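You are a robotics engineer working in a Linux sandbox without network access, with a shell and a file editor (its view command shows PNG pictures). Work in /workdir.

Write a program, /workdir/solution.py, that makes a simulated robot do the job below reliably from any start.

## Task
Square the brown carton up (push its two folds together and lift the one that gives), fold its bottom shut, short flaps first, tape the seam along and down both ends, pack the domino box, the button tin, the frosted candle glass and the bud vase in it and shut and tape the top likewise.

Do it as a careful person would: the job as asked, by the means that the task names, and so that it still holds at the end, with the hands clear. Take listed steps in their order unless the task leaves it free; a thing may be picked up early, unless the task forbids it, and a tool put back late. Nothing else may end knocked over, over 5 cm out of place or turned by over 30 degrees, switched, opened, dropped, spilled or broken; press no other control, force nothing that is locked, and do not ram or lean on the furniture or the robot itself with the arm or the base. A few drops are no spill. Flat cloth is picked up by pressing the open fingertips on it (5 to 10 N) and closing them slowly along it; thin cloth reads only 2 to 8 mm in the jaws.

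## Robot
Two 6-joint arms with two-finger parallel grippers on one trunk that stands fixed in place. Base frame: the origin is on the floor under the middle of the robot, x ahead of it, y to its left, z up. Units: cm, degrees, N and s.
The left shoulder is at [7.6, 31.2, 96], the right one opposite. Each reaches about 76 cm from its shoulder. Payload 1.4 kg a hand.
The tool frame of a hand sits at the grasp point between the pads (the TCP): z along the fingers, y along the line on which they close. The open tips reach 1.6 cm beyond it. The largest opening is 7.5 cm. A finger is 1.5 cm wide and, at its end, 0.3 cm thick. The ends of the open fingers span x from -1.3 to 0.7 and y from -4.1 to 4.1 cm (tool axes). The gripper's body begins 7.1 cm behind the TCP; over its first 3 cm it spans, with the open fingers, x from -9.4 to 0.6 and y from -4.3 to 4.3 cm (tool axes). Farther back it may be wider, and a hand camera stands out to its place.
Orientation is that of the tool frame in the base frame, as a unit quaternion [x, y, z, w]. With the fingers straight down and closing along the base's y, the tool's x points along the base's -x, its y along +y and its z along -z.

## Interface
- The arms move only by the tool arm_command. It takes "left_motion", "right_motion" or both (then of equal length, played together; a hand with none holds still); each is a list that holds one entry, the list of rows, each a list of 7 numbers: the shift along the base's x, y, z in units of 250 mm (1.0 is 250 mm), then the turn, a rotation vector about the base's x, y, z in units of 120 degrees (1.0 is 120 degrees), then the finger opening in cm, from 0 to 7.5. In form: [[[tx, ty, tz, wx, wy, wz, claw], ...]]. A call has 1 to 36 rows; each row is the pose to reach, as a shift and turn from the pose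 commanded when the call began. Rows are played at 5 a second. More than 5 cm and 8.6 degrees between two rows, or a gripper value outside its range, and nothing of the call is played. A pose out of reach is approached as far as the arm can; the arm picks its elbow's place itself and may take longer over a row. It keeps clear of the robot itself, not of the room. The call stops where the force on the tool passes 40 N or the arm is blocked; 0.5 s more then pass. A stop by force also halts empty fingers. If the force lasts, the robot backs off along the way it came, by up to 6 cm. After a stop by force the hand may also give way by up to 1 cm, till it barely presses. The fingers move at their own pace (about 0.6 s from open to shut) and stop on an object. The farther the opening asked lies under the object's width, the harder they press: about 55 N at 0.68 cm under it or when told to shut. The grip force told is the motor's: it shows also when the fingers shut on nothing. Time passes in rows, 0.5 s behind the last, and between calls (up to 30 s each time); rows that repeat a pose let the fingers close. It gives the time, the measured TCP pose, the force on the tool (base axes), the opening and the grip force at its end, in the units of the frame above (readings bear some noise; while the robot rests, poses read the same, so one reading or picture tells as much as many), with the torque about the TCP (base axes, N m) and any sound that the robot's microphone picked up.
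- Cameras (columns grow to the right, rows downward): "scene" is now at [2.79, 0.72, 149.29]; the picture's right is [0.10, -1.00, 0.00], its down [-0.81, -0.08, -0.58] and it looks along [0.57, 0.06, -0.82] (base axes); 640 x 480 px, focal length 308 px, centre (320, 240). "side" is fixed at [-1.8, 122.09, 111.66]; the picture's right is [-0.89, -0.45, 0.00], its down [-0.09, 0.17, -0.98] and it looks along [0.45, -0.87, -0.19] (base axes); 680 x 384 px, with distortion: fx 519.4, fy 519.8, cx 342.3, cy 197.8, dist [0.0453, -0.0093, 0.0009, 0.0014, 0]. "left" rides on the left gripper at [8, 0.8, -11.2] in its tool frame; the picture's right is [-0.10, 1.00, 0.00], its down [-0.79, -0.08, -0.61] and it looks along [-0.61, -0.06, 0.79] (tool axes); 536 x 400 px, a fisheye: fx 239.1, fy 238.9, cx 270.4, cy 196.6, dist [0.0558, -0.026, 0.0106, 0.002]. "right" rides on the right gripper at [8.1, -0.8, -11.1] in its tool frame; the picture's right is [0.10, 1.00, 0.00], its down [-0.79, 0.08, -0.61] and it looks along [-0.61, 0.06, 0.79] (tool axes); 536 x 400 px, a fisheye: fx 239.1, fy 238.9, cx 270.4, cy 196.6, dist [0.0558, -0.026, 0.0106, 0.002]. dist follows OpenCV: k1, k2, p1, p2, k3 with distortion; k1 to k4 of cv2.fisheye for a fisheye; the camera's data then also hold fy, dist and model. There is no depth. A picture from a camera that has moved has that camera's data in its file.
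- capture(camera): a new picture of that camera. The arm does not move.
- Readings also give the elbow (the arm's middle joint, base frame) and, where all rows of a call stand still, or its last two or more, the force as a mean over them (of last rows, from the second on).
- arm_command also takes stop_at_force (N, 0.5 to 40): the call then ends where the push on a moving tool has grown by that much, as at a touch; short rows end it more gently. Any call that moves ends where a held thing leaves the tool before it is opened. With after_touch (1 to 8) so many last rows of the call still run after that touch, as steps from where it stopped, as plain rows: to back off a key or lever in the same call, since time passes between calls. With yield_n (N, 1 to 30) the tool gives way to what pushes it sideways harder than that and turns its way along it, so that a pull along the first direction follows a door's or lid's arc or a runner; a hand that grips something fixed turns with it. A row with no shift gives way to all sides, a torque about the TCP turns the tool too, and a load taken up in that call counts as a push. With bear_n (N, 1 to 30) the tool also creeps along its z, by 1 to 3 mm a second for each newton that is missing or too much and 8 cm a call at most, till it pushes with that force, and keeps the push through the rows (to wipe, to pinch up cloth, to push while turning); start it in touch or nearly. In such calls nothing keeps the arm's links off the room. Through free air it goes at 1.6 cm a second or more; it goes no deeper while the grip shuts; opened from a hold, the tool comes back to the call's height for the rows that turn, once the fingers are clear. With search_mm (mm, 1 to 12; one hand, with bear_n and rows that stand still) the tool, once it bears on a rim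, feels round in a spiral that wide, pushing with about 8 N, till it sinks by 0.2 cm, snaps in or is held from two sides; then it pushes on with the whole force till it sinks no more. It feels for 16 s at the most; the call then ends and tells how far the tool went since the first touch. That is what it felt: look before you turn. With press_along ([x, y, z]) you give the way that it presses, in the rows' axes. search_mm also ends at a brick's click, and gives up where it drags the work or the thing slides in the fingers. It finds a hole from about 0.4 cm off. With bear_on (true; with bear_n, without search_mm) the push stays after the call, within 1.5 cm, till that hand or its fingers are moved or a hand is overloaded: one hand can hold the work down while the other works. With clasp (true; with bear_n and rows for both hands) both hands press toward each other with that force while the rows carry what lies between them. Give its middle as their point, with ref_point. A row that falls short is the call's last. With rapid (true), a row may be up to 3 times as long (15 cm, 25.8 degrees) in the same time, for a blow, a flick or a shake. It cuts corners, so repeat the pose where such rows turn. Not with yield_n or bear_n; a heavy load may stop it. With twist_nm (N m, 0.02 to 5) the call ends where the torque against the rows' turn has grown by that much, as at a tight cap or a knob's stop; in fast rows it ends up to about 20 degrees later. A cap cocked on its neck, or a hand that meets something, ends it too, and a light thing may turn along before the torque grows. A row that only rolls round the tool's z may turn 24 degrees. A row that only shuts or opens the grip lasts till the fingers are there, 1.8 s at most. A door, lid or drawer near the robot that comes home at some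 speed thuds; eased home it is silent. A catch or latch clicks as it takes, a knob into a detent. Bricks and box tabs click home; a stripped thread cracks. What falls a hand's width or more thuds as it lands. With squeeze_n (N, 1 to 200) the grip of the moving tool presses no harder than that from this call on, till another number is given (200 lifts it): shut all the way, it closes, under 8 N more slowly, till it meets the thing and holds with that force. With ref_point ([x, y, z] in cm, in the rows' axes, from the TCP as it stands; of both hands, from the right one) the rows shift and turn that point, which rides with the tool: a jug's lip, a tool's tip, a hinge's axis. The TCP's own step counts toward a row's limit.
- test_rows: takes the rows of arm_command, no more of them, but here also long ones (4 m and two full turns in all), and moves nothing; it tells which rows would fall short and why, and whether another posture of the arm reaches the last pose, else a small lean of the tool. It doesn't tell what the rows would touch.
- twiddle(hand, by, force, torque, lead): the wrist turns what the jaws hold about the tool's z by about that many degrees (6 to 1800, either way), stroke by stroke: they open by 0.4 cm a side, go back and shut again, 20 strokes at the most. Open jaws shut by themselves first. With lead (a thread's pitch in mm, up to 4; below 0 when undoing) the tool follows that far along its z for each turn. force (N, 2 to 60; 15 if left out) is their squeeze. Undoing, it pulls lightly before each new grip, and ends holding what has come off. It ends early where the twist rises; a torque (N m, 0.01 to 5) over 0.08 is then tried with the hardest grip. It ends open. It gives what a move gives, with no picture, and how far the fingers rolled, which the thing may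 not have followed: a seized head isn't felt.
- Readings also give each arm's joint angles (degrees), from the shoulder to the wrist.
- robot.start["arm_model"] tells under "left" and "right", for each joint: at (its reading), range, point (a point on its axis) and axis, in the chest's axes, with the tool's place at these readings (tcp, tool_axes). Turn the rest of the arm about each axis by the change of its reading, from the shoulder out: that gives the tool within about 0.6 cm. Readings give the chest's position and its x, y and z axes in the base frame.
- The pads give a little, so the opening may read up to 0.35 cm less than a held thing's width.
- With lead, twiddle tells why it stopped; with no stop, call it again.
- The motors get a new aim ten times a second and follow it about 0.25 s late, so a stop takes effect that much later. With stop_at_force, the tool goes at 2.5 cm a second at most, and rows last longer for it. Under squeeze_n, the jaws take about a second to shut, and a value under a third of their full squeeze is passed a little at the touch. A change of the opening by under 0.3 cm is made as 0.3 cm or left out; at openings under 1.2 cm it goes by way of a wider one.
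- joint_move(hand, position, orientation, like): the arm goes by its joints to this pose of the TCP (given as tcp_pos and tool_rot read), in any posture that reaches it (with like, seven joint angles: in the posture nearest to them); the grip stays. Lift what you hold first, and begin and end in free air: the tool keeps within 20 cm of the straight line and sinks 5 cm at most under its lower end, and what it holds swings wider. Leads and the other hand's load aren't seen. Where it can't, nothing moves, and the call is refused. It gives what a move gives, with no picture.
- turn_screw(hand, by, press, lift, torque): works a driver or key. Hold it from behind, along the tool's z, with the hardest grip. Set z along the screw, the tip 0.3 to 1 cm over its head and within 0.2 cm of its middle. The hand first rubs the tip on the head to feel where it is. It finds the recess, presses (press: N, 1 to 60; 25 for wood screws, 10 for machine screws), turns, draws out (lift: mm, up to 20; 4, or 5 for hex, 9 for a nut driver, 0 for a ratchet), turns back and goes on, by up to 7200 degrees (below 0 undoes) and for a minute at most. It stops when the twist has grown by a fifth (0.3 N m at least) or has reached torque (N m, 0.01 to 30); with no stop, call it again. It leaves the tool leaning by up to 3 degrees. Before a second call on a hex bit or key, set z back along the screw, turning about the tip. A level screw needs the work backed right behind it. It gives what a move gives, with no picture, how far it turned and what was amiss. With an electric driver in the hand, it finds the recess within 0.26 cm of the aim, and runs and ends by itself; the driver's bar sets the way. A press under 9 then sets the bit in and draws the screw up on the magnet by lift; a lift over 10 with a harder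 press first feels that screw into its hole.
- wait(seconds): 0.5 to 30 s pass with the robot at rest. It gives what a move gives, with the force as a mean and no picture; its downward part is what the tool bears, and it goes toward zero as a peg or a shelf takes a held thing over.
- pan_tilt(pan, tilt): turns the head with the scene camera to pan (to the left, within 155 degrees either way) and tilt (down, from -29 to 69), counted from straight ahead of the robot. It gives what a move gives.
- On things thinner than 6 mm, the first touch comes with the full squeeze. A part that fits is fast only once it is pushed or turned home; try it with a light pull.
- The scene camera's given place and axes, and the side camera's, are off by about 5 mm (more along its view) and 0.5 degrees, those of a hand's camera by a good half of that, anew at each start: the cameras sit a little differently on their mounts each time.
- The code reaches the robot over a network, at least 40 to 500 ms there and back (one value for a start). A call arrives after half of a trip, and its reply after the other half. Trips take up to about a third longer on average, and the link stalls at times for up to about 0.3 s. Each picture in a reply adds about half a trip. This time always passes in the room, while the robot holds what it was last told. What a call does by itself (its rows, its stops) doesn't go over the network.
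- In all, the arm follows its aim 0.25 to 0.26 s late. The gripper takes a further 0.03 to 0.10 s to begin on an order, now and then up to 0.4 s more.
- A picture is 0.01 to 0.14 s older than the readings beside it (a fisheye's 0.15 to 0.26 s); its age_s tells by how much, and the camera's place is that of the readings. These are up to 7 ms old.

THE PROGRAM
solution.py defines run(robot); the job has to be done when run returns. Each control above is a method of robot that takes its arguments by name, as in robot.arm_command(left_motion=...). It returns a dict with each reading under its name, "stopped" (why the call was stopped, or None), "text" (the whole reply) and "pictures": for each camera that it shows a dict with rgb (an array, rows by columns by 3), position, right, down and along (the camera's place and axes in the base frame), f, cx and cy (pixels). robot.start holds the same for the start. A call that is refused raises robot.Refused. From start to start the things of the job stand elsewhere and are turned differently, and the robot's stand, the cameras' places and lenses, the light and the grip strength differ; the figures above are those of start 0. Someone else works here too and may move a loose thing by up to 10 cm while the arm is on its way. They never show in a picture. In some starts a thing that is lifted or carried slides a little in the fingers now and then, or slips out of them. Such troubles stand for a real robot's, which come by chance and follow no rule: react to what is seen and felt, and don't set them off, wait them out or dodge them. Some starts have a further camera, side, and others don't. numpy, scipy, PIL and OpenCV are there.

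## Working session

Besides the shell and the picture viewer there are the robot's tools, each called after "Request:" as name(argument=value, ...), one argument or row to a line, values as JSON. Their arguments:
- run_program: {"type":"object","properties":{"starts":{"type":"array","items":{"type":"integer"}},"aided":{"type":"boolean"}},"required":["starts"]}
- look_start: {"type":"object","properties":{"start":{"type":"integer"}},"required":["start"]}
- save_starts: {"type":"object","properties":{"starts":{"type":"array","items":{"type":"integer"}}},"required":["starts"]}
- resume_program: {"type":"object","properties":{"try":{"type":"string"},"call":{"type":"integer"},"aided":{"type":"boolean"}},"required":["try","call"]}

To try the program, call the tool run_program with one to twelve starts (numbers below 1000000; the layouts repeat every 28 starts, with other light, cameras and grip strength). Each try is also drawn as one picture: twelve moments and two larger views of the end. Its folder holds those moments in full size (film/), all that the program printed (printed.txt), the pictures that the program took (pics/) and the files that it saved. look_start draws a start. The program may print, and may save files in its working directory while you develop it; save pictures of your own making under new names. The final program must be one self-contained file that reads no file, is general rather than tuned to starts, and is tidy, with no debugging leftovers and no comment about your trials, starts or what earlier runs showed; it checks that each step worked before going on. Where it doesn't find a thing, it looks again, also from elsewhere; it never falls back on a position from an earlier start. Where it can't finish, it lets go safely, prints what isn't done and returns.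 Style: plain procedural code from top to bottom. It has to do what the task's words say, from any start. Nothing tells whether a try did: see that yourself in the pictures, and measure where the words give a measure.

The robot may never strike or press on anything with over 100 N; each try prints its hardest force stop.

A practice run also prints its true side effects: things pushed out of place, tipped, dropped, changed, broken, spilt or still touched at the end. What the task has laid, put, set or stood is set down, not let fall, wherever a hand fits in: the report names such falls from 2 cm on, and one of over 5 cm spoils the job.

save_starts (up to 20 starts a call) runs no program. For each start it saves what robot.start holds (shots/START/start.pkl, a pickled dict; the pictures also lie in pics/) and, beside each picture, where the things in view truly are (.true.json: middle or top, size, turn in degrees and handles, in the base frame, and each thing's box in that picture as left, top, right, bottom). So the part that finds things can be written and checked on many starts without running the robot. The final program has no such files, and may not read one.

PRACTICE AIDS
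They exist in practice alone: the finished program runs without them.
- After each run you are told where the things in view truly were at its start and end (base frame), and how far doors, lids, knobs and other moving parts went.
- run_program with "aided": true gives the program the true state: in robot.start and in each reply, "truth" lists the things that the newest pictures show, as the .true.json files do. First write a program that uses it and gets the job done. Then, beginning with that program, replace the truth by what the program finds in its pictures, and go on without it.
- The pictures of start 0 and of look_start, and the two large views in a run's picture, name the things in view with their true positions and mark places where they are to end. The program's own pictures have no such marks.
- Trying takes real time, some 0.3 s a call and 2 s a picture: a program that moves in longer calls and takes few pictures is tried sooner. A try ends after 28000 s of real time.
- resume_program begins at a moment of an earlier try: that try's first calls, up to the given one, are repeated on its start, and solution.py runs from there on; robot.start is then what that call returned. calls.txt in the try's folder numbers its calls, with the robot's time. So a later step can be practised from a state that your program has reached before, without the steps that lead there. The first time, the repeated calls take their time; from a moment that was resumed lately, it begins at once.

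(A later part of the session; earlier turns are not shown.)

```bash
cd /workdir && cat src/50_things.py src/60_job.py
```

```text
# ---------------------------------------------------------------- the things to pack

def footprint(name):
    """Balls that cover a thing's foot."""
    (middle, axes, half) = block_of(name)
    return np.array([(*(middle + f * (half[0] - half[1] + 0.6) * axes[:, 0])[:2], TABLE, half[1]) for f in (-1, 0, 1)])


def grasp_pose(name, place, hold):
    """The hand's pose for a hold (way round, lean, way beyond the middle, skew, slant) of a thing at a place."""
    (middle, turn), (way, lean, beyond, skew, slant) = place, hold
    along = rot(Z, turn + way) @ X
    p = vec(*middle[:2], TABLE + THINGS[name]['height'] + abs(slant) / 35) + beyond * along
    return p, rot(along, slant) @ leaning(rot(Z, skew) @ along, lean)


def around(name, later=False):
    """The blocks that stand around a thing: now, or later when its turn to be packed has come."""
    gone = ['carton', 'tape gun'] + list(THINGS)[:list(THINGS).index(name)] if later else []
    come = [(vec(*PLACES['packing'], TABLE), np.eye(3), vec(9, 12.5, 18)), block_of('tape gun', PLACES['gun ready'])] if later else []
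    return [block_of(other) for other in WORLD if other not in gone + [name]] + come + [side_wall()]


def ease(hand, p, R, blocks, width=7.5):
    """How much room, in cm, a pose leaves to the joints' ends and to everything around."""
    joints = min(room(hand, p, R), room(hand, p + 5 * Z, R) + 4) / 4
    if joints < 0.5:
        return joints - 5
    fist = hand_balls(hand, p, R, width)
    balls = np.vstack([fist, arm_balls(hand, p, R)])
    gaps = [gap_to_block(balls, *block) for block in blocks]
    return min(2.5, joints, *gaps, (balls[:, 2] - balls[:, 3]).min() - TABLE + 1, gap_to_trunk(fist))


def best_holds(hand, name, place, holds, blocks):
    """The holds that will do, each behind its worth and its hand, the best first."""
    rated = [(ease(hand, *grasp_pose(name, place, hold), blocks), hold) for hold in holds]
    return sorted(((gap - abs(hold[1] - 35) / 100 - abs(hold[2]) / 20 - abs(hold[3]) / 15 - abs(hold[4]) / 8, hand, hold)
                   for gap, hold in rated if gap > 1), reverse=True)


def packing_holds(name, later=False):
    thing = THINGS[name]
    turns = itertools.product(range(-90, 91, 10), [0]) if is_round(name) else itertools.product((0, 180), (0, -12, 12))
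    holds = [(way, thing['lean'], thing['beyond'], skew, 0) for way, skew in turns]
    return sorted((found for hand in thing['hands'] for found in best_holds(hand, name, WORLD[name], holds, around(name, later))),
                  reverse=True)


def any_holds(hand, name, place, blocks):
    end = SIZE[name][0] / 2 - 2
    if is_round(name):
        holds = itertools.product(range(-90, 91, 15), (20, 35, 45, 52, 60), [0], [0], [0])
    else:
        holds = itertools.product((0, 180), (0, 15, 30, 42, 52), (0, -end, end), (0, -12, 12, -22, 22), (0, -14, 14))
    return best_holds(hand, name, place, holds, blocks)


def free_spots(name, zones):
    """Spots on the table that are clear of the zones and of all else, with their distance from the nearest."""
    blocks = zones + around(name)
    spots = []
    for x, y in itertools.product(np.arange(28, 70, 3.0), np.arange(-56, 57, 3.0)):
        ball = vec(x, y, TABLE + 0.5, SIZE[name][0] / 2)[None]
        gap = min(*(gap_to_block(ball, *block) for block in blocks), inside_table(ball[0]) - ball[0, 3] - 2)
        if gap > 2 and min(np.hypot(x - 6, y - 30), np.hypot(x - 6, y + 30)) < 63:
            spots.append((min(gap, 6), vec(x, y)))
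    return spots


def plan_shift(name, zones, handy_only):
    """A hand, a hold and a new place for a thing; if may be, one where it can be taken for packing."""
    thing, plans = THINGS[name], []
    spots, now, later = free_spots(name, zones), around(name), around(name, True)
    for hand in SIDE:
        holds, packer = any_holds(hand, name, WORLD[name], now), hand if hand in thing['hands'] else OTHER[hand]
        for (worth, _, hold), (gap, spot) in itertools.product(holds[:1] + holds[1:9:3], spots):
            outward = bearing(spot - vec(6, 30 * SIDE[packer]))
            for swivel in (0, -25, 25):
                place = (spot, outward + swivel - hold[0])
                there = ease(hand, *grasp_pose(name, place, (*hold[:3], 0, 0)), now)
                if there > 1.2:
                    handy = ease(packer, *grasp_pose(name, place, (hold[0], thing['lean'], thing['beyond'], 0, 0)), later)
                    far = np.linalg.norm(spot - WORLD[name][0][:2])
                    use = min(handy, 2) if handy > 1.5 else -np.linalg.norm(spot - vec(6, 30 * SIDE[packer])) / 3
                    if handy > 1.5 or not handy_only:
                        plans.append((worth + there + use + gap / 3 - far / 40 - abs(swivel) / 100, hand, hold, place))
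    return max(plans, key=lambda plan: plan[0])[1:] if plans else None


def shift(name, zones, handy_only=False):
    """Puts a thing where it is out of the zones and handy. Tells whether there was a way to take hold of it."""
    plan = plan_shift(name, zones, handy_only)
    print('plan', name, plan)
    if plan:
        hand, hold, place = plan
        take(hand, name, *grasp_pose(name, WORLD[name], hold))
        rise(hand, 0)
        set_down(hand, *grasp_pose(name, place, (*hold[:3], 0, 0)))
        WORLD[name] = (place[0], 0 if is_round(name) else place[1])
        rest(hand)
    return bool(plan)


def plan_draw(name):
    """A hand, its axes and a way along which a flat thing can be drawn to where it can be gripped."""
    (middle, turn), blocks, plans = WORLD[name], around(name), []
    top = vec(*middle[:2], TABLE + SIZE[name][2])
    for heading in range(75, 286, 15):
        for far in range(2, 25, 2):
            way = far * rot(Z, heading) @ X
            if min(gap_to_block(footprint(name) + vec(*way, 0), *block) for block in blocks) < 0.9:
                break
            holds = [any_holds(hand, name, (top + way, turn), blocks)[:1] for hand in SIDE] if far % 4 == 0 else []
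            plans += [(worth - far / 8, way) for found in holds for worth, *_ in found]
    for _, way in sorted(plans, key=lambda plan: -plan[0]):
        poses = []
        for hand, lean, roll in itertools.product(SIDE, (35, 45, 55), (-90, 0, 90)):
            R = leaning(unit(top - vec(6, 30 * SIDE[hand], top[2])), lean) @ rot(Z, roll)
            poses.append((min(ease(hand, top + f * way - 1.5 * R[:, 2], R, blocks, 0) for f in (0, 0.5, 1)) - lean / 200, hand, R))
        gap, hand, R = max(poses, key=lambda one: one[0])
        if gap > 1:
            return hand, R, way
    return None


def draw_nearer(name):
    """Presses on a flat thing that cannot be gripped where it lies, and slides it over the table."""
    plan = None if is_round(name) else plan_draw(name)
    print('draw', name, plan)
    if plan:
        hand, R, way = plan
        top = vec(*WORLD[name][0][:2], TABLE + SIZE[name][2])

        def on(f, up, down=0.0):
            return tips_at(hand, top + f * way + up * Z, R, 0, down * (0.4 * unit(way) * (f > 0) - Z))
        move(**{hand: swing(hand, hover(hand, *on(0, 0))) + [on(0, 7), on(0, 2)]})
        move(**{hand: on(0, 0, 4)}, speed=3)
        move(**{hand: [on(0.1, 0, 4), on(1, 0, 4)]}, speed=5)
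        move(**{hand: on(1, 1)}, speed=8)
        rise(hand, 0)
        rest(hand)
        WORLD[name] = (top + way, WORLD[name][1])
    return bool(plan)


def free_up(name, zones):
    """For a thing that no hand can grip: moves off its nearest neighbour, or else slides it to a better place."""
    middle = WORLD[name][0][:2]
    if any(any_holds(hand, name, WORLD[name], around(name)) for hand in SIDE):
        return False
    near = (vec(*middle, TABLE) - 3 * X, np.eye(3), vec(14, 14, 5))
    apart = sorted((np.linalg.norm(WORLD[other][0][:2] - middle), other) for other in THINGS if other in WORLD and other != name)
    return any(shift(other, zones + [near]) for far, other in apart if far < 13) or draw_nearer(name)


def put_in(hand, name, mid, A):
    """Sets the thing in the hand down in the carton. The hand goes in and out through the middle of the opening."""
    thing = THINGS[name]
    across, along = thing['place']
    ahead, width = -SIDE[hand] * A[:, 1], opening(hand) + 0.9
    slant = rot(A[:, 1], -np.sign(across) * 12)
    R = slant @ leaning(ahead, thing['lean'])
    p = vec(*mid[:2], TABLE + 1.15 + thing['height']) + A @ vec(across - np.sign(across) * 0.3, along, 0) + thing['beyond'] * ahead
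    entry = p + ahead * (3 + thing['lean'] / 15 - (p - mid) @ ahead) - 0.5 * across * A[:, 0]
    top = vec(*entry[:2], TABLE + 19.5 + thing['height'])
    move(**{hand: swing(hand, (top + 2 * Z, R, 0)) + [(top, R, 0)]}, speed=15)
    angles(); tell(name)
    move(**{hand: [(vec(*entry[:2], TABLE + 13 + thing['height']), R, 0), (entry + 6 * Z, R, 0), (p + 4 * Z, R, 0)]}, speed=8)
    angles(); tell(name)
    move(**{hand: (p - 0.7 * Z, R, 0)}, speed=4)
    angles(); tell(name)
    if pose(hand)[0][2] > p[2] + 2:
        raise Trouble(f'the {name} does not go down to the bottom of the carton')
    del WORLD[name]
    PACKED.append(name)
    let_go(hand, width)
    move(**{hand: [(p + 3.5 * slant[:, 2], R, width), (entry + 7 * Z, R, width), (top, R, width)]}, speed=8)
    angles(); tell(name)


# ---------------------------------------------------------------- the job

def choose_places():
    """Places for the work on the carton: within both arms' reach, on the table, and clear of the shakers."""
    (ahead, beside), flat, nearest = WORLD['tall shaker'][0][:2], CARTON['mid'], EDGES['near']
    folding = vec(max(42.0, nearest + 9.5), min(-3.5, beside - 21))
    PLACES.update(flat=vec(np.clip(flat[0], max(43.5, nearest + 11.5), np.clip(nearest + 28, 45, 48)), beside - 34.5, TABLE),
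                  folding=folding, packing=vec(max(43.0, folding[0]), folding[1]))
    for end, least, across in (('bottom', 46.0, min(0.0, beside - np.interp(ahead, (33, 39), (30.5, 20)))), ('top', nearest + 13, min(2.0, beside - 20))):
        PLACES[end] = (vec(max(least, 6 + np.sqrt(49 ** 2 - (across + 30) ** 2)), across), 76 + across)


def gun_ease(place, hold):
    return ease('right', *gun_grasp(place, *hold), [side_wall()])


def gun_place(turns, *holds):
    """A place for the gun, as far right as the wall and the wrist allow for these holds."""
    ahead = max(32.0, EDGES['near'] + 12)
    for aside, turn in itertools.product(np.arange(13, 24, 0.5), turns):
        middle = vec(ahead, EDGES['right'] + aside, 0) - rot(Z, turn) @ HANDLE
        if min(gun_ease((middle, turn + off), hold) for hold in holds for off in (-6, 3)) > 1.2:
            return middle[:2], turn
    raise Trouble('there is no place for the tape gun')


def work_zones():
    """Blocks on the table that the carton and the hands are going to sweep."""
    start, turn, goal = vec(*CARTON['mid'][:2], TABLE), CARTON['turn'], PLACES['flat']
    zones = [(start + f * (goal - start), rot(Z, (1 - f) * turn), vec(12.6, 18.7, 5)) for f in np.arange(1, 7) / 6]
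    return zones + [(goal + 3.5 * X, np.eye(3), vec(8, 29, 5)), (vec(45.5, PLACES['folding'][1] + 1, TABLE), np.eye(3), vec(13, 17.5, 5)),
                    block_of('tape gun', PLACES['gun ready'])]


# Each of the following steps looks first. It tells that its work is done, or else it does the next part of it.

def survey():
    rest('left', 'right')
    call('pan_tilt', pan=0, tilt=55)
    look_for('carton', 'tape gun', 'tall shaker')
    choose_places(); print(PLACES)
    calibrate()
    EDGES.clear()
    look_for('carton', 'tape gun', *THINGS)
    PLACES.update({'gun aside': gun_place([5], CARRYING), 'gun ready': gun_place(range(10, 60, 2), CARRYING, WORKING)}); print(PLACES['gun aside'], PLACES['gun ready'])
    return True


def move_gun(place):
    """Lays the tape gun at one of its places. If it has come to lie a little askew there, the hand aims off the other way."""
    look_for('tape gun')
    middle, turn = found = WORLD['tape gun']
    to = PLACES.get(place, found)
    askew = wrap(turn - to[1])
    there = np.linalg.norm(middle[:2] - to[0][:2]) < 3 and abs(askew) < 15
    if there and (place != 'gun ready' or gun_ease(found, WORKING) > -0.5):
        return True
    take('right', 'tape gun', *gun_grasp(found, *CARRYING))
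    PLACES.setdefault('gun home', found)
    move(right=shifted('right', 4 * Z), speed=6)
    lower('right', *gun_grasp((to[0], to[1] - np.clip(askew, -10, 10) * there), *CARRYING))
    WORLD['tape gun'] = to
    rest('right')


def make_room():
    """Takes the things out of the way, as far as that can be done."""
    see_carton()
    look()
    zones = work_zones()
    in_the_way = [name for name in THINGS if min(gap_to_block(footprint(name), *zone) for zone in zones) < 1]
    return not (any(shift(name, zones) for name in in_the_way) or any(free_up(name, zones) for name in in_the_way))


def place_flat():
    mid, _ = see_carton()
    off, turn = PLACES['flat'][:2] - mid[:2], wrap(CARTON['turn'])
    if -2.5 < off[0] < 1.5 and abs(off[1]) < 1.5 and abs(turn) < 6:
        return True
    part = min(1.0, 38 / max(abs(turn), 1))
    to = vec(*(mid[:2] + part * off), TABLE)
    expect(mid=to, turn=turn * (1 - part))
    drag(vec(*mid[:2], TABLE), to, -part * turn)
    rest('left', 'right')


def prepare(name):
    """While the carton is still flat: puts a thing where it can be taken for packing, as far as that can be done."""
    look_for(name)
    return packing_holds(name, later=True) or not (shift(name, work_zones(), handy_only=True) or free_up(name, work_zones()))


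def open_carton(widths):
    """Squares the flat carton up, stands it bottom up, and folds the first short flap, which keeps it square."""
    mid, A = see_carton()
    shear, goal = CARTON['shear'], vec(*PLACES['folding'], TABLE + 12.6)
    across = 7.67 * rot(Z, shear) @ X
    if CARTON['stance'] is STANDING:
        if abs(shear) < 15 and CARTON['flaps'][2] > 55:
            return True
        take_far_flap(mid + A @ across + 5.1 * Z, A, goal + across + 5.1 * Z)
    elif shear > -70 and np.abs(mid - PLACES['flat'])[:2].max() < 7 and abs(wrap(CARTON['turn'])) < 20:
        expect(stance=STANDING, mid=goal, turn=0.0)
        stand_up(mid + A @ (LYING @ across - 5.1 * X), A, goal + across + 5.1 * Z)
    else:
        if place_flat():
            expect(mid=mid + 2 * A[:, 1], shear=-55.0)
            square_up(vec(*mid[:2], TABLE), A, next(widths))
            rest('left', 'right')
        return False
    expect(mid=goal, turn=0.0, shear=-5.0)
    if shear < -20:
        bend_walls(goal, shear); mark('bent')
    expect(shear=-2.0, flaps=[0, 0, 75, 0])
    fold_first(goal, CARTON['flaps'][2])
    rest('left', 'right')


def in_place(mid, A, place, turn, slack, bring=turn_carton):
    """Tells whether the standing carton is at a place; if not, it is brought there."""
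    if np.linalg.norm(mid[:2] - place) < slack and abs(wrap(CARTON['turn'] - turn)) < 3 * slack:
        return True
    expect(mid=place, turn=turn)
    bring(mid, A, vec(*place, mid[2]), rot(Z, turn))
    rest('left', 'right')
    return False


def shut_short_flaps():
    """Folds the short flaps in. At the top, things are under the left one, so a long flap has to keep it down."""
    mid, A = see_carton()
    (far, near, left, right), top = CARTON['flaps'], CARTON['shut']
    if min(left, right) > 70:
        return True
    if not in_place(mid, A, PLACES['packing' if top else 'folding'], 0.0, 4.5):
        return False
    if left < 25:
        expect(flaps=[far, near, 50, right])
        fold('left', mid, A, Y)
    elif right < 25:
        expect(flaps=[far, near, left, 50])
        fold('right', mid, A, -Y, 30)
    elif right < 70 or not top:
        expect(flaps=[far, near, 55 if top else 90, 90])
        crease_down(mid, A, left=97 if top else 165, right=165)
    else:
        expect(flaps=[28, near, 86, 86])
        catch_short(mid, A)
    rest('left', 'right')


def shut_long_flaps(folded):
    mid, A = see_carton()
    flaps, top = list(CARTON['flaps']), CARTON['shut']
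    sides = [side for side in ((0, 1) if top else (1, 0)) if side not in folded or (flaps[side] < 43 and folded.count(side) < 3)]
    if not sides:
        return True
    if not folded and not in_place(mid, A, *PLACES['top' if top else 'bottom'], 2.5):
        return False
    flaps[sides[0]] = 48
    expect(flaps=flaps)
    fold(('left', 'right')[sides[0]], mid, A, (X, -X)[sides[0]])
    folded.append(sides[0])
    rest('left', 'right')


def seal(strokes):
    """Tapes the flaps shut. While the tape leaves a gap, one more stroke is made a little to the side."""
    mid, A = see_carton()
    if strokes and min(CARTON['flaps'][:2]) > 70 and tape_missing(mid, A) < 1:
        return True
    if len(strokes) < 5 and in_place(mid, A, *PLACES['top' if CARTON['shut'] else 'bottom'], 5, steer) and move_gun('gun ready'):
        take('right', 'tape gun', *gun_grasp(WORLD['tape gun'], *WORKING))
        move(right=shifted('right', 4 * Z), speed=6)
        move(right=shifted('right', 18 * Z), speed=12)
        tape(*see_carton(), strokes)
        set_down('right', *TAKEN['right'])
        rest('left', 'right')


def turn_over():
    mid, A = see_carton()
    if CARTON['stance'] is ON_END:
        expect(stance=STANDING, mid=PLACES['packing'], turn=0.0)
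        set_upright(mid + 11.17 * Z - 4.7 * A[:, 0], A, PLACES['packing'])
    elif CARTON['shut']:
        return in_place(mid, A, PLACES['packing'], 0.0, 3.5)
    elif in_place(mid, A, vec(48.5, PLACES['folding'][1] + 1), 88.0, 2.5, steer):
        expect(stance=ON_END, shut=True, mid=PLACES['folding'] + vec(2, 2.5), turn=CARTON['turn'] - 90, flaps=[0, 0, 0, 0])
        tip_over(mid, A, PLACES['folding'] + vec(2, 2.5))
    rest('left', 'right')


def pack(name):
    mid, A = see_carton()
    if name in PACKED or not in_place(mid, A, PLACES['packing'], 0.0, 4.5):
        return name in PACKED
    look_for(name)
    holds = packing_holds(name)
    print('pack hold', holds[:1])
    if holds:
        _, hand, hold = holds[0]
        take(hand, name, *grasp_pose(name, WORLD[name], hold))
        rise(hand, 0)
        put_in(hand, name, mid, A)
        rest(hand)
    elif not (shift(name, []) or free_up(name, [])):
        raise Trouble(f'there is no way to take hold of the {name}')


def insist(tries, step, *arguments):
    """Repeats a step till it finds its work done, and tells whether it did. After a mishap the hands let go first."""
    mishap = False
    for number in range(tries + 1):
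        try:
            if mishap:
                withdraw()
            mishap = False
            if number < tries and step(*arguments):
                return True
        except Trouble as trouble:
            print('Trouble:', trouble)
            mishap = True
    return False


def run(robot):
    dev_begin(robot)
    widths = itertools.cycle(((0.4, 1.3), (0.4, 1.05), (0.4, 1.55), (0.0, 1.3), (0.7, 1.3)))
    work = [('finding the things', 3, survey),
            ('laying the tape gun aside', 6, move_gun, 'gun aside'),
            ('making room', 12, make_room),
            ('sliding the flat carton into place', 8, place_flat),
            *[(f'laying the {name} ready', 6, prepare, name) for name in THINGS],
            ('making room', 6, make_room),
            ('squaring the carton up', 14, open_carton, widths),
            ('folding the short bottom flaps', 8, shut_short_flaps),
            ('folding the long bottom flaps', 10, shut_long_flaps, []),
            ('taping the bottom', 11, seal, []),
            ('turning the carton over', 11, turn_over),
            *[(f'packing the {name}', 9, pack, name) for name in THINGS],
            ('folding the short top flaps', 10, shut_short_flaps),
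            ('folding the long top flaps', 10, shut_long_flaps, []),
            ('taping the top', 11, seal, [])]
    while work and insist(*work[0][1:]):
        del work[0]
    undone = [task[0] for task in work]
    if not insist(6, move_gun, 'gun home'):
        undone.append('putting the tape gun back')
    print('Not done: ' + ', '.join(undone) if undone else 'The carton is packed and taped shut.')
```

```bash
cd /workdir && cat src/32_vision.py
```

```text
# ---------------------------------------------------------------- seeing

# Redness and blueness against the table's green, the least and the most brightness, and the spread of the hue.
COLOURS = {
    'card': (0.415, -0.12, -2.0, 1.2, 0.05), 'red': (1.1, 0.0, -1.5, 1.0, 0.15), 'blue': (-0.1, 0.55, -1.5, 0.8, 0.2),
    'orange': (0.65, -0.52, -1.2, 0.8, 0.13), 'grey': (0.19, 0.17, -0.45, 1.0, 0.04), 'beige': (0.21, 0.07, -0.2, 0.7, 0.04),
    'white': (0.24, 0.12, 0.55, 2.0, 0.08),
}
GREEN = {}      # the table's colour in each camera
OFFSET = np.zeros(3)    # what is to be added to places seen by the scene camera to get the arms' places


def project(pic, points):
    """The pixels at which a picture shows these points."""
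    x, y, z = np.moveaxis((points - pic['position']) @ pic['axes'], -1, 0)
    if pic.get('model') == 'fisheye':
        r = np.hypot(x, y) + 1e-9
        a = np.minimum(np.arctan2(r, z), 1.6)
        scale = a * np.polyval([*pic['dist'][3::-1], 1], a * a) / r
    else:
        scale = 1 / np.maximum(z, 1e-3)
    return np.stack([pic['cx'] + pic['f'] * x * scale, pic['cy'] + pic['f'] * y * scale], -1)


def read_picture(camera, pic):
    """Adds to a picture each pixel's redness, blueness and brightness against the table's."""
    logs = np.log(cv2.GaussianBlur(pic['rgb'].astype(np.float32), (0, 0), 0.7) + 4)
    red, green, blue = np.moveaxis(logs, -1, 0)
    table = (red - green < -0.08) & (np.abs(blue - green + 0.15) < 0.2) & (green > 3.5)
    if table.sum() > 4000 or camera not in GREEN:
        GREEN[camera] = np.median(logs[table], axis=0) if table.any() else np.log(vec(76, 92, 79))
    red, green, blue = np.moveaxis(logs - GREEN[camera].astype(np.float32), -1, 0)
    return dict(pic, tints=np.dstack([red - green, blue - green, (red + green + blue) / 3, np.ones_like(red)]),
                cx=pic['cx'] - 0.5, cy=pic['cy'] - 0.5,
                axes=np.column_stack([pic['right'], pic['down'], pic['along']]),
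                position=vec(*pic['position']) + OFFSET * (camera == 'scene'))


def picture(camera):
    return read_picture(camera, call('capture', camera=camera)['pictures'][camera])


def likeness(tints, colour):
    """For each pixel: 1 where it has the colour, -1 where it shows the table, 0 where it shows something else."""
    u, v, dim, bright, spread = COLOURS[colour]
    redness, blueness, light, free = np.moveaxis(tints, -1, 0)
    part = (redness * u + blueness * v) / (u * u + v * v)
    astray = np.hypot(redness - np.clip(part, -0.3, 1.35) * u, blueness - np.clip(part, -0.3, 1.35) * v)
    fits = np.clip(2 - astray / np.maximum(spread * part, 0.06), 0, 1) * np.where(part < 0.5, light < 0.4, (light > dim) & (light < bright))
    return np.clip(4 * part - 2, -1, 1) * fits * free


def from_above(pic, image, level, step=1.0):
    """The image laid on a level over the table, with the place of each of its cells."""
    places = np.stack([*np.mgrid[14:100:step, -78:64:step], np.full(np.mgrid[14:100:step, -78:64:step][0].shape, level)], -1)
    pixels = project(pic, places).astype(np.float32)
    return cv2.remap(image.astype(np.float32), pixels[..., 0], pixels[..., 1], cv2.INTER_LINEAR), places


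def zoomed(pic, points, margin, size):
    """The part of a picture that shows these points and a margin around them, enlarged to a given size."""
    pixels = project(pic, np.vstack([points + margin * way for way in (X, -X, Y, -Y)]))
    low, high = np.maximum(pixels.min(0), -50), np.minimum(pixels.max(0), 700)
    scale = size / max((high - low).max(), 10)
    shape = np.maximum((high - low) * scale, 4).astype(int)
    tints = cv2.warpAffine(pic['tints'], np.column_stack([np.eye(2), -low]) * scale, tuple(shape.tolist()))
    return dict(pic, tints=tints, f=pic['f'] * scale, cx=(pic['cx'] - low[0]) * scale, cy=(pic['cy'] - low[1]) * scale)


def paint(pic, parts):
    """An image that holds in each pixel the number of the last of these convex parts that covers it."""
    labels = np.zeros(pic['tints'].shape[:2], np.uint8)
    for number, points in enumerate(parts, 1):
        hull = cv2.convexHull(np.clip(project(pic, points) * 16, -1e6, 1e6).astype(np.int32))
        cv2.fillConvexPoly(labels, hull, number, shift=4)
    return labels


def climb(worth, start, steps, rounds=4):
    """Changes numbers by ever smaller steps for as long as their worth grows."""
    best, value = np.array(start, float), worth(start)
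    for level in range(rounds):
        for _ in range(8):
            before = value
            for change in np.diag(steps)[np.nonzero(steps)] / 2 ** level:
                for trial in (best + change, best - change):
                    new = worth(trial)
                    if new > value:
                        best, value = trial, new
                        break
            if value == before:
                break
    return best, value


def brick(size, middle):
    return np.array(list(itertools.product((-0.5, 0.5), repeat=3))) * size + middle


def rounded(*rings, middle=(0, 0)):
    """Points on level rings (radius, height)."""
    return np.array([(middle[0] + r * cos(a), middle[1] + r * sin(a), z) for r, z in rings for a in range(0, 360, 20)])


def shape_of(name):
    """The coloured convex parts of a thing, as it stands on the table."""
    length, width, height = SIZE[name]
    if name == 'tape gun':
        return [('red', brick((12.6, 2.0, 3.6), (-9.0, -1.75, 2.9))), ('orange', rounded((5.3, 0.6), (5.3, 5.4), middle=(3.5, 0.8))),
                ('red', rounded((3.4, 5.6), middle=(3.5, 0.8)))]
    if name == 'bud vase':
        return [('orange', rounded((1.7, 0), (2.4, 1.5), (2.4, 3.0), (1.3, 5.0))), ('orange', rounded((1.2, 5.0), (1.4, 7.1)))]
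    if name == 'frosted candle glass':
        return [('grey', rounded((2.2, 0.6), (2.75, 6.6)))]
    if name == 'leaflet':
        return [('white', brick((0, width, height), (0, 0, height / 2)) @ rot(Y, 30).T)]
    if 'shaker' in name:
        return [('beige', np.vstack([rounded((1.6, 0.3), (2.2, height - 0.4), middle=(end * (length / 2 - 1.7), 0)) for end in (1, -1)]))]
    return [('red' if name == 'domino box' else 'blue', brick(SIZE[name], (0, 0, height / 2)))]


def placed(shape, x, y, turn):
    return [points @ rot(Z, turn).T + vec(x, y, TABLE) for _, points in shape]


def parts_of(name):
    return placed(shape_of(name), *WORLD[name][0][:2], WORLD[name][1]) if name in WORLD else []


def spill(like, inside):
    """How much of a colour shows just outside an outline."""
    rim = ndimage.binary_dilation(inside, iterations=8) & ~ndimage.binary_dilation(inside, iterations=3)
    return np.maximum(like, 0)[rim].sum() / max(rim.sum(), 1)


def fit_thing(pic, name, place, reach=4.0):
    """Fits a thing's outline near a place. Gives how well it shows there (1 at best), and its place."""
    shape = shape_of(name)
    start = vec(*place[0][:2], place[1])
    view = zoomed(pic, np.vstack(placed(shape, *start)), reach, 150)
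    maps = [likeness(view['tints'], colour) for colour, _ in shape]

    def worth(numbers):
        labels = paint(view, placed(shape, *numbers))
        return sum(like[labels == number].sum() for number, like in enumerate(maps, 1))
    steps = vec(1.6, 1.6, 0 if is_round(name) else 12)
    best, value = climb(worth, start, steps, 5)
    inside = paint(view, placed(shape, *best)) > 0
    area = max(view['tints'][inside, 3].sum(), 0.6 * inside.sum(), 200)
    return value / area - spill(np.max(maps, axis=0), inside), (best[:2], best[2])


def find_thing(pic, name):
    """Tries the likeliest spots on the table for a thing. Gives how well it shows at the best one, and its place."""
    colour, points = shape_of(name)[name == 'tape gun']
    middle = points.mean(0)
    like, places = from_above(pic, likeness(pic['tints'], colour), TABLE + middle[2])
    blur = min(SIZE[name][1] / 3, 8)
    blobs = ndimage.gaussian_filter(np.maximum(like, 0), blur) - ndimage.gaussian_filter(np.maximum(like, 0), 2 * blur)
    peaks = (blobs == ndimage.maximum_filter(blobs, 5)) & (inside_table(np.moveaxis(places, -1, 0)) > -1)
    turns = [0] if is_round(name) or name == 'leaflet' else range(0, 360 if name == 'tape gun' else 180, 45)
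    found = [fit_thing(pic, name, WORLD[name])] if name in WORLD else []
    if not found or found[0][0] < 0.65:
        for spot in places[peaks][np.argsort(-blobs[peaks])[:3]]:
            found += [fit_thing(pic, name, (spot - rot(Z, turn) @ middle, turn), reach=6) for turn in turns]
    return max(found, key=lambda one: one[0], default=(0, None))


def claim(pic, parts):
    """Marks the pixels of something that has been found, so that they count for nothing else."""
    pic['tints'][ndimage.binary_dilation(paint(pic, parts) > 0), 3] = 0


def find_edges(pic):
    green, places = from_above(pic, np.hypot(pic['tints'][..., 0], pic['tints'][..., 1]) < 0.1, TABLE, 0.5)
    top = places[ndimage.binary_opening(green > 0.5, iterations=2)]
    if len(top) < 4000:
        raise Trouble('the table is not to be seen')
    EDGES.update(near=np.percentile(top[:, 0], 0.3), right=np.percentile(top[:, 1], 0.2), left=np.percentile(top[:, 1], 99.8))


def carton_panels(numbers):
    """The corners of the carton's walls and flaps, and its middle, for x, y, turn, shear and four flap angles."""
    x, y, turn, shear, *flaps = numbers
    across, along = 7.67 * vec(cos(shear), sin(shear), 0), 11.17 * Y
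    panels = []
    for middle, half, height, angle in zip((across, -across, along, -along), (along, along, across, across), (5.1, 5.1, 4.7, 4.7), flaps):
        out = unit(np.cross(half, Z))
        out *= np.sign(out @ middle)
        middle, narrow = middle + 0.17 * out, half - 0.2 * unit(half)
        low, high = middle - height * Z, middle + height * Z
        rim = high + 7.5 * (cos(angle) * Z - sin(angle) * out)
        foot = low - 7.5 * (out if CARTON['shut'] else Z)
        panels += [(low - half, low + half, high + half, high - half), (high - narrow, high + narrow, rim + narrow, rim - narrow),
                   (low - narrow, low + narrow, foot + narrow, foot - narrow)]
    panels = np.array(panels) @ (rot(Z, turn) @ CARTON['stance']).T
    mid = vec(x, y, TABLE - panels[..., 2].min())
    return panels + mid, mid


def carton_numbers():
    return vec(*CARTON['mid'][:2], CARTON['turn'], CARTON['shear'], *CARTON['flaps'])


def fit_carton(pic, start):
    """Fits the carton's outline and the edges between its panels.

    Gives how much of the picture that explains, how well it shows (1 at best), and its numbers."""
    view = zoomed(pic, carton_panels(start)[0].reshape(-1, 3), 6, 260)
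    card, tape = likeness(view['tints'], 'card'), likeness(view['tints'], 'orange')
    like = np.where(tape > 0, np.maximum(tape, card), card)
    behind = paint(view, parts_of('leaflet')) > 0
    like[behind] -= np.maximum(likeness(view['tints'], 'white'), 0)[behind] + 0.2 * (like[behind] <= 0)
    weight, light = np.maximum(card, 0), np.clip(view['tints'][..., 2], -0.3, 0.7)
    layers = [(like - 6 * weight * light ** 2).ravel(), weight.ravel(), (weight * light).ravel()]

    def labels(numbers):
        panels = carton_panels(numbers)[0]
        middles = panels.mean(1)
        return paint(view, panels[np.argsort(middles[:, 2] - np.linalg.norm(middles - pic['position'], axis=1))])

    def worth(numbers):
        each = labels(numbers).ravel()
        gain, area, total = (np.bincount(each, layer, 13)[1:] for layer in layers)
        unlikely = 5 * np.abs((numbers - start)[3:]).sum() + 50 * np.maximum(numbers[4:] - 98, 0).sum()
        return gain.sum() + 6 * (total ** 2 / (area + 1e-3)).sum() - unlikely
    locked = abs(CARTON['shear']) > 80 or CARTON['shut'] or max(CARTON['flaps'][2:]) > 70
    best = climb(worth, start, vec(2, 2, 6, 0, 0, 0, 0, 0), 2)[0]
    best, value = climb(worth, best, vec(1, 1, 3, 0 if locked else 6, *[12 * CARTON['stance'][2, 2]] * 4), 5)
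    inside = labels(best) > 0
    shows = like[inside].sum() / max(np.abs(like[inside]).sum(), 0.7 * inside.sum(), 200) - 2 * spill(like * ~behind, inside)
    return value * (pic['f'] / view['f']) ** 2, shows, best


def keep_carton(numbers):
    panels, mid = carton_panels(numbers)
    CARTON.update(mid=mid, turn=numbers[2], shear=numbers[3], flaps=list(numbers[4:]))
    corners = (panels.reshape(-1, 3) - mid) @ rot(Z, numbers[2])
    WORLD['carton'] = (mid + rot(Z, numbers[2]) @ (corners.max(0) + corners.min(0)) / 2, numbers[2])
    SIZE['carton'] = tuple(np.ptp(corners, axis=0))
    return mid, rot(Z, numbers[2])


def expect(**changes):
    """Notes what the next step is to make of the carton."""
    GUESSES.append(dict(GUESSES[-1] if GUESSES else CARTON, **changes))


def see_carton():
    """Looks whether the carton is as it was or as expected, if need be farther around. Gives its middle and its axes."""
    pic, guesses, fits = picture('scene'), GUESSES + [dict(CARTON)], []
    for off in sorted(itertools.product((0, -7, 7), (0, -7, 7), (0, -25, 25)), key=np.count_nonzero):
        for guess in guesses:
            CARTON.update(guess)
            fits.append((*fit_carton(pic, carton_numbers() + vec(*off, 0, 0, 0, 0, 0)), guess))
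        _, shows, numbers, guess = max(fits, key=lambda fit: fit[0])
        if shows > 0.85:
            break
    if shows < 0.65:
        CARTON.update(guesses[-1])
        raise Trouble('the carton is not to be made out')
    CARTON.update(guess)
    GUESSES.clear()
    return keep_carton(numbers)


def find_flat(pic):
    """Finds the flat carton. Its bottom flaps are those that leave the short wall on the left in the upper layer."""
    like, places = from_above(pic, likeness(pic['tints'], 'card'), TABLE + 0.7, 0.5)
    patches = ndimage.label(ndimage.binary_opening(like > 0.3, iterations=3) & (inside_table(np.moveaxis(places, -1, 0)) > -2)
                            & (places[..., 0] < EDGES['near'] + 60))[0]
    if not patches.any():
        return False
    middle, size, turn = cv2.minAreaRect(places[patches == np.bincount(patches.ravel())[1:].argmax() + 1][:, :2].astype(np.float32))
    CARTON.update(stance=LYING, shut=False, shear=-FLAT, flaps=[0, 0, 0, 0])
    _, shows, best = fit_carton(pic, vec(*middle, wrap(turn + 90 * (size[0] > size[1]), 180), -FLAT, 0, 0, 0, 0))
    mid, A = keep_carton(best)
    spots = mid + 0.3 * Z + np.arange(-11, 11.1, 0.5)[:, None, None] * A[:, 0] + np.arange(-6, 6.01, 0.1)[:, None] * A[:, 1]
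    pixels = project(pic, spots).astype(np.float32)
    light = cv2.remap(pic['tints'][..., 2], pixels[..., 0], pixels[..., 1], cv2.INTER_LINEAR).mean(0)
    groove = (light[:-14] + light[14:]) / 2 - light[7:-7]
    if groove[:40].max() > groove[-40:].max():
        keep_carton(best + vec(0, 0, wrap(best[2] + 180) - best[2], 0, 0, 0, 0, 0))
    print('flat', shows, groove[:40].max() * 100, groove[-40:].max() * 100)
    if shows < 0.7:
        CARTON.clear()
    return bool(CARTON)


def look():
    """Finds all that stands on the table. Gives the names of the things that show well."""
    pic, shown = picture('scene'), []
    if not PLACES or not EDGES:
        find_edges(pic)
    for name in ('leaflet', 'carton', 'tape gun', 'tall shaker', 'short shaker', 'bud vase', 'button tin', 'domino box', 'frosted candle glass'):
        if name == 'carton':
            if CARTON or find_flat(pic):
                claim(pic, carton_panels(carton_numbers())[0])
                shown.append(name)
        elif name not in PACKED:
            shows, place = find_thing(pic, name)
            if shows > (0.33 if name in ('leaflet', 'domino box') else 0.45):
                WORLD[name] = (place[0], 0 if is_round(name) else place[1])
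                claim(pic, parts_of(name))
                shown.append(name)
    return shown


def look_for(*names):
    """Looks till these things show well, also with the head turned and the hands drawn farther back."""
    for pan, out in ((0, 0), (15, 7), (-15, 7)):
        if out:
            move(**{hand: (vec(30 - out, 42 * SIDE[hand], 108), leaning(X, 10), AIM[hand][2]) for hand in SIDE})
            call('pan_tilt', pan=pan, tilt=55)
        missing = set(names) - set(look())
        if out:
            call('pan_tilt', pan=0, tilt=55)
        if not missing:
            return
    raise Trouble('not found: ' + ', '.join(missing))


def finger_astray(pic, hand):
    """How far the scene camera sees the tip of a hand's nearer finger from where the arm's readings put it."""
    p, R = pose(hand)
    side, half = -np.sign(R[0, 1]), opening(hand) / 2
    edge = ((0.6, 0.8, 0.3), (-0.8, 0.8, 0.3), (-2.3, -0.8, 0.75), (-7.0, -5.6, 2.0), (0.6, -5.6, 2.0))
    finger = p + np.array([(x, side * (half + y), z) for x, z, thick in edge for y in (0, thick)]) @ R.T
    window = p + R @ vec(0, side * half, 0.8) + rounded((2.4, 0))
    view = zoomed(pic, window, 3, 200)
    redness, blueness, light, _ = np.moveaxis(view['tints'], -1, 0)
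    dim = np.min([(-0.17 - light) * 6, (blueness + 0.06) * 25, (redness - 0.07) * 25], axis=0)
    grey = np.clip(np.maximum((blueness - 0.08) * 15, dim), -1, 1)

    def worth(off):
        near, inside = (paint(view, [part + vec(*off, 0)]) > 0 for part in (window, finger))
        return (grey[near & inside].sum() - np.maximum(grey, 0)[near & ~inside].sum()) / max((near & inside).sum(), 50)
    return max((climb(worth, start, vec(0.5, 0.5)) for start in itertools.product((-1.2, 0, 1.2), (-1, 0, 1))), key=lambda found: found[1])


def calibrate():
    """Shows the scene camera both hands' fingertips, to learn how far off it sees things."""
    middle = vec(*PLACES['folding'], TABLE + 13)
    ways = {hand: tips_at(hand, middle + 8 * SIDE[hand] * Y, leaning(-SIDE[hand] * Y, 42), 5) for hand in SIDE}
    move(**{hand: swing(hand, (ways[hand][0] + 9 * Z, *ways[hand][1:])) + [ways[hand]] for hand in SIDE})
    pic = picture('scene')
    found = [off for off, shows in (finger_astray(pic, hand) for hand in SIDE) if shows > 0.5]
    print('calibrate', *[finger_astray(pic, hand) for hand in SIDE])
    OFFSET[:2] -= np.sum(found, axis=0) / (len(found) + 0.3)
    move(**{hand: shifted(hand, 9 * Z) for hand in SIDE})
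    rest('left', 'right')
```

```bash
cd /workdir && cat src/35_hands.py; cat build.py; ls dev; cat dev/main.py; ls runs | tail -20
```

```text
# ---------------------------------------------------------------- taking things and setting them down

# For each thing: the hands that can pack it; its grip for that (height, way beyond its middle, lean); its place in the carton.
THINGS = {
    'domino box': dict(hands=('left', 'right'), height=2.6, beyond=4.2, lean=24, place=(3.5, -0.3)),
    'button tin': dict(hands=('left', 'right'), height=2.6, beyond=3.2, lean=20, place=(-3.4, -0.3)),
    'bud vase': dict(hands=('right',), height=6.8, beyond=0.0, lean=48, place=(3.0, 9.1)),
    'frosted candle glass': dict(hands=('right',), height=4.6, beyond=0.0, lean=45, place=(-3.0, 7.6)),
}
# The width that the fingers read, their squeeze, the weight, and how far ahead of the thing's middle that bears.
HANDLING = {
    'domino box': (4.85, 30, 1.8, 0), 'button tin': (5.05, 30, 1.0, 0), 'bud vase': (2.55, 30, 1.0, 0),
    'frosted candle glass': (5.25, 30, 1.0, 0), 'tape gun': (2.1, 200, 5.5, 3),
}
CARRY = 101.0
TRIED = {}      # where each thing lay when a hand last went for it


def hover(hand, p, R, width):
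    """A pose at carrying height over p, drawn in toward the shoulder as far as the arm's reach asks."""
    p = vec(*p[:2], max(CARRY, p[2]))
    inward = unit(vec(6, 30 * SIDE[hand], p[2]) - p)
    for _ in range(20):
        if joints_for(hand, p, R)[0][2] > 40:
            break
        p = p + inward
    return p, reachable(hand, p, R), width


def rise(hand, width):
    """Lifts the hand straight up, and on to carrying height."""
    p, R, _ = AIM[hand]
    move(**{hand: (p + 3 * Z, R, width)}, speed=8)
    move(**{hand: [(p + 9 * Z, reachable(hand, p + 9 * Z, R), width), hover(hand, p + 9 * Z, R, width)]}, speed=15)


def seen_aside(hand, name):
    """How far the hand's camera sees a thing off its place, square to the line of sight; None if it is not there."""
    pic = picture(hand)
    claim(pic, parts_of('leaflet'))
    shows, (middle, turn) = fit_thing(pic, name, WORLD[name], reach=5)
    off = vec(*(middle - WORLD[name][0][:2]), 0)
    sight = unit(vec(*middle, TABLE + SIZE[name][2] / 2) - pic['position'])
    aside = unit(pose(hand)[1][:, 1] * vec(1, 1, 0))
    aside = aside * (off @ aside) if name == 'tape gun' else off - sight * (off @ sight)
    print('hand sees', name, shows * 10, off, turn - WORLD[name][1], aside)
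    there = shows > 0.12 and np.linalg.norm(aside) < 2.8 and np.linalg.norm(off) < 5.5 and abs(turn - WORLD[name][1]) < 16
    return aside if there else None


def take(hand, name, p, R):
    """Takes hold of a thing. The hand's camera has to see it there, unless it has lain there since the last try."""
    (middle, turn), (width, squeeze, weight, ahead) = WORLD[name], HANDLING[name]
    before, TRIED[name] = TRIED.get(name, vec(0, 0)), middle[:2]
    over = vec(*p[:2], TABLE + SIZE[name][2] + 3)
    move(**{hand: swing(hand, hover(hand, p, R, 7.5)) + [(over + 2 * Z, R, 7.5), (over, R, 7.5)]})
    aside = seen_aside(hand, name)
    if aside is None and np.linalg.norm(before - middle[:2]) > 1:
        raise Trouble(f'the {name} is not where it was')
    aside = 0 * Z if aside is None else 0.6 * aside
    move(**{hand: [(over + aside - Z, R, 7.5), (p + aside, R, 7.5)]}, speed=6)
    grip(hand, 0, squeeze)
    print('width', name, opening(hand) * 10); tell(name)
    if abs(opening(hand) - width) > 0.7:
        raise Trouble(f'the {name} was missed')
    TAKEN[hand] = (p + aside, R)
    LOAD[hand] = (weight, R.T @ (vec(*middle[:2], p[2]) + ahead * rot(Z, turn) @ X - p))


def let_go(hand, width):
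    """Takes the push off a thing that has been set down, and opens the fingers."""
    p, R, _ = AIM[hand]
    LOAD[hand] = EMPTY
    move(**{hand: (vec(*p[:2], max(p[2], pose(hand)[0][2] - 0.3)), R, 0)})
    grip(hand, width)


def lower(hand, p, R):
    """Lowers the thing in the hand the last bit, lets go when the table bears it, and rises."""
    move(**{hand: (p + 4 * Z, R, 0)}, speed=10, turn=30)
    move(**{hand: (p - 0.2 * Z, R, 0)}, speed=4)
    let_go(hand, 7.5)
    rise(hand, 7.5)


def set_down(hand, p, R):
    move(**{hand: swing(hand, hover(hand, p, R, 0)) + [(p + 9 * Z, reachable(hand, p + 9 * Z, R), 0)]}, speed=15, turn=35)
    lower(hand, p, R)


def withdraw():
    """After a mishap: backs both hands off, puts back what one of them still carries, and takes them out to the sides."""
    ways = {}
    for hand in SIDE:
        LOAD[hand] = LOAD[hand] if opening(hand) > 1.2 else EMPTY
        (p, R), empty = pose(hand), LOAD[hand] is EMPTY
        width, back = min(opening(hand) + 2.2, 7.5) * empty, p + 2 * Z - 2.5 * R[:, 2]
        top = hover(hand, vec(*back[:2], 104 if empty else min(p[2] + 14, 116)), R, width)
        ways[hand] = [(p, R, AIM[hand][2])] + [(p, R, width)] * 4 + [(back, R, width), (vec(*back[:2], (back[2] + top[0][2]) / 2), R, width), top]
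    move(**ways, speed=10)
    for hand in SIDE:
        if LOAD[hand] is not EMPTY:
            set_down(hand, *TAKEN[hand])
    rest('left', 'right')
"""build.py main.py [run call]...: solution.py = src + hooks + dev overrides + main; build.py final: src alone."""
import sys, glob, pickle, base64, os, zlib
src = ''.join(open(f).read() for f in sorted(glob.glob('/workdir/src/*.py')))
if sys.argv[1] != 'final':
    res = []
    for run, n in zip(sys.argv[2::2], sys.argv[3::2]):
        d = '/workdir/runs/' + run
        d = d if os.path.isdir(d) else sorted(glob.glob(d + '*'))[0]
        f = open(d + '/rec.pkl', 'rb'); hit = None
        while True:
            try: e = pickle.load(f)
            except EOFError: break
            if e['n'] == int(n): hit = e
        assert hit, 'no such call'
        key = list(hit['r']['left_tcp_pos']) + list(hit['r']['right_tcp_pos']) + [hit['r']['time']]
        res.append((key, base64.b64encode(zlib.compress(pickle.dumps({k: hit[k] for k in ('n', 'aim', 'truth', 'state') if k in hit}))).decode()))
    src += open('/workdir/dev/hooks.py').read() + '\nRESUME = %r\n' % res + ''.join(open(f).read() for f in os.environ.get('EXTRA', '').split()) + open(sys.argv[1]).read()
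open('/workdir/solution.py', 'w').write(src)
compile(src, 'solution.py', 'exec')
cam.py
e1.py
e10.py
e11.py
e12.py
e13.py
e14.py
e15.py
e16.py
e2.py
e3.py
e4.py
e5.py
e6.py
e7.py
e8.py
e9.py
ends.py
ff.py
gun0.py
hooks.py
hooks_old.py
kin.py
main.py
map1.py
map2.py
map3.py
mot.py
q1.py
q2.py
sq.py
st1.py
st2.py
st3.py
st4.py
x1.py


run = guarded(run)
112_start15
112_start19
112_start2
112_start9
113_start10
113_start13
113_start15
113_start21
113_start26
113_start9
114_start21
115_start15
116_start8
117_start21
118_start16
118_start17
118_start22
118_start23
118_start24
118_start4
```

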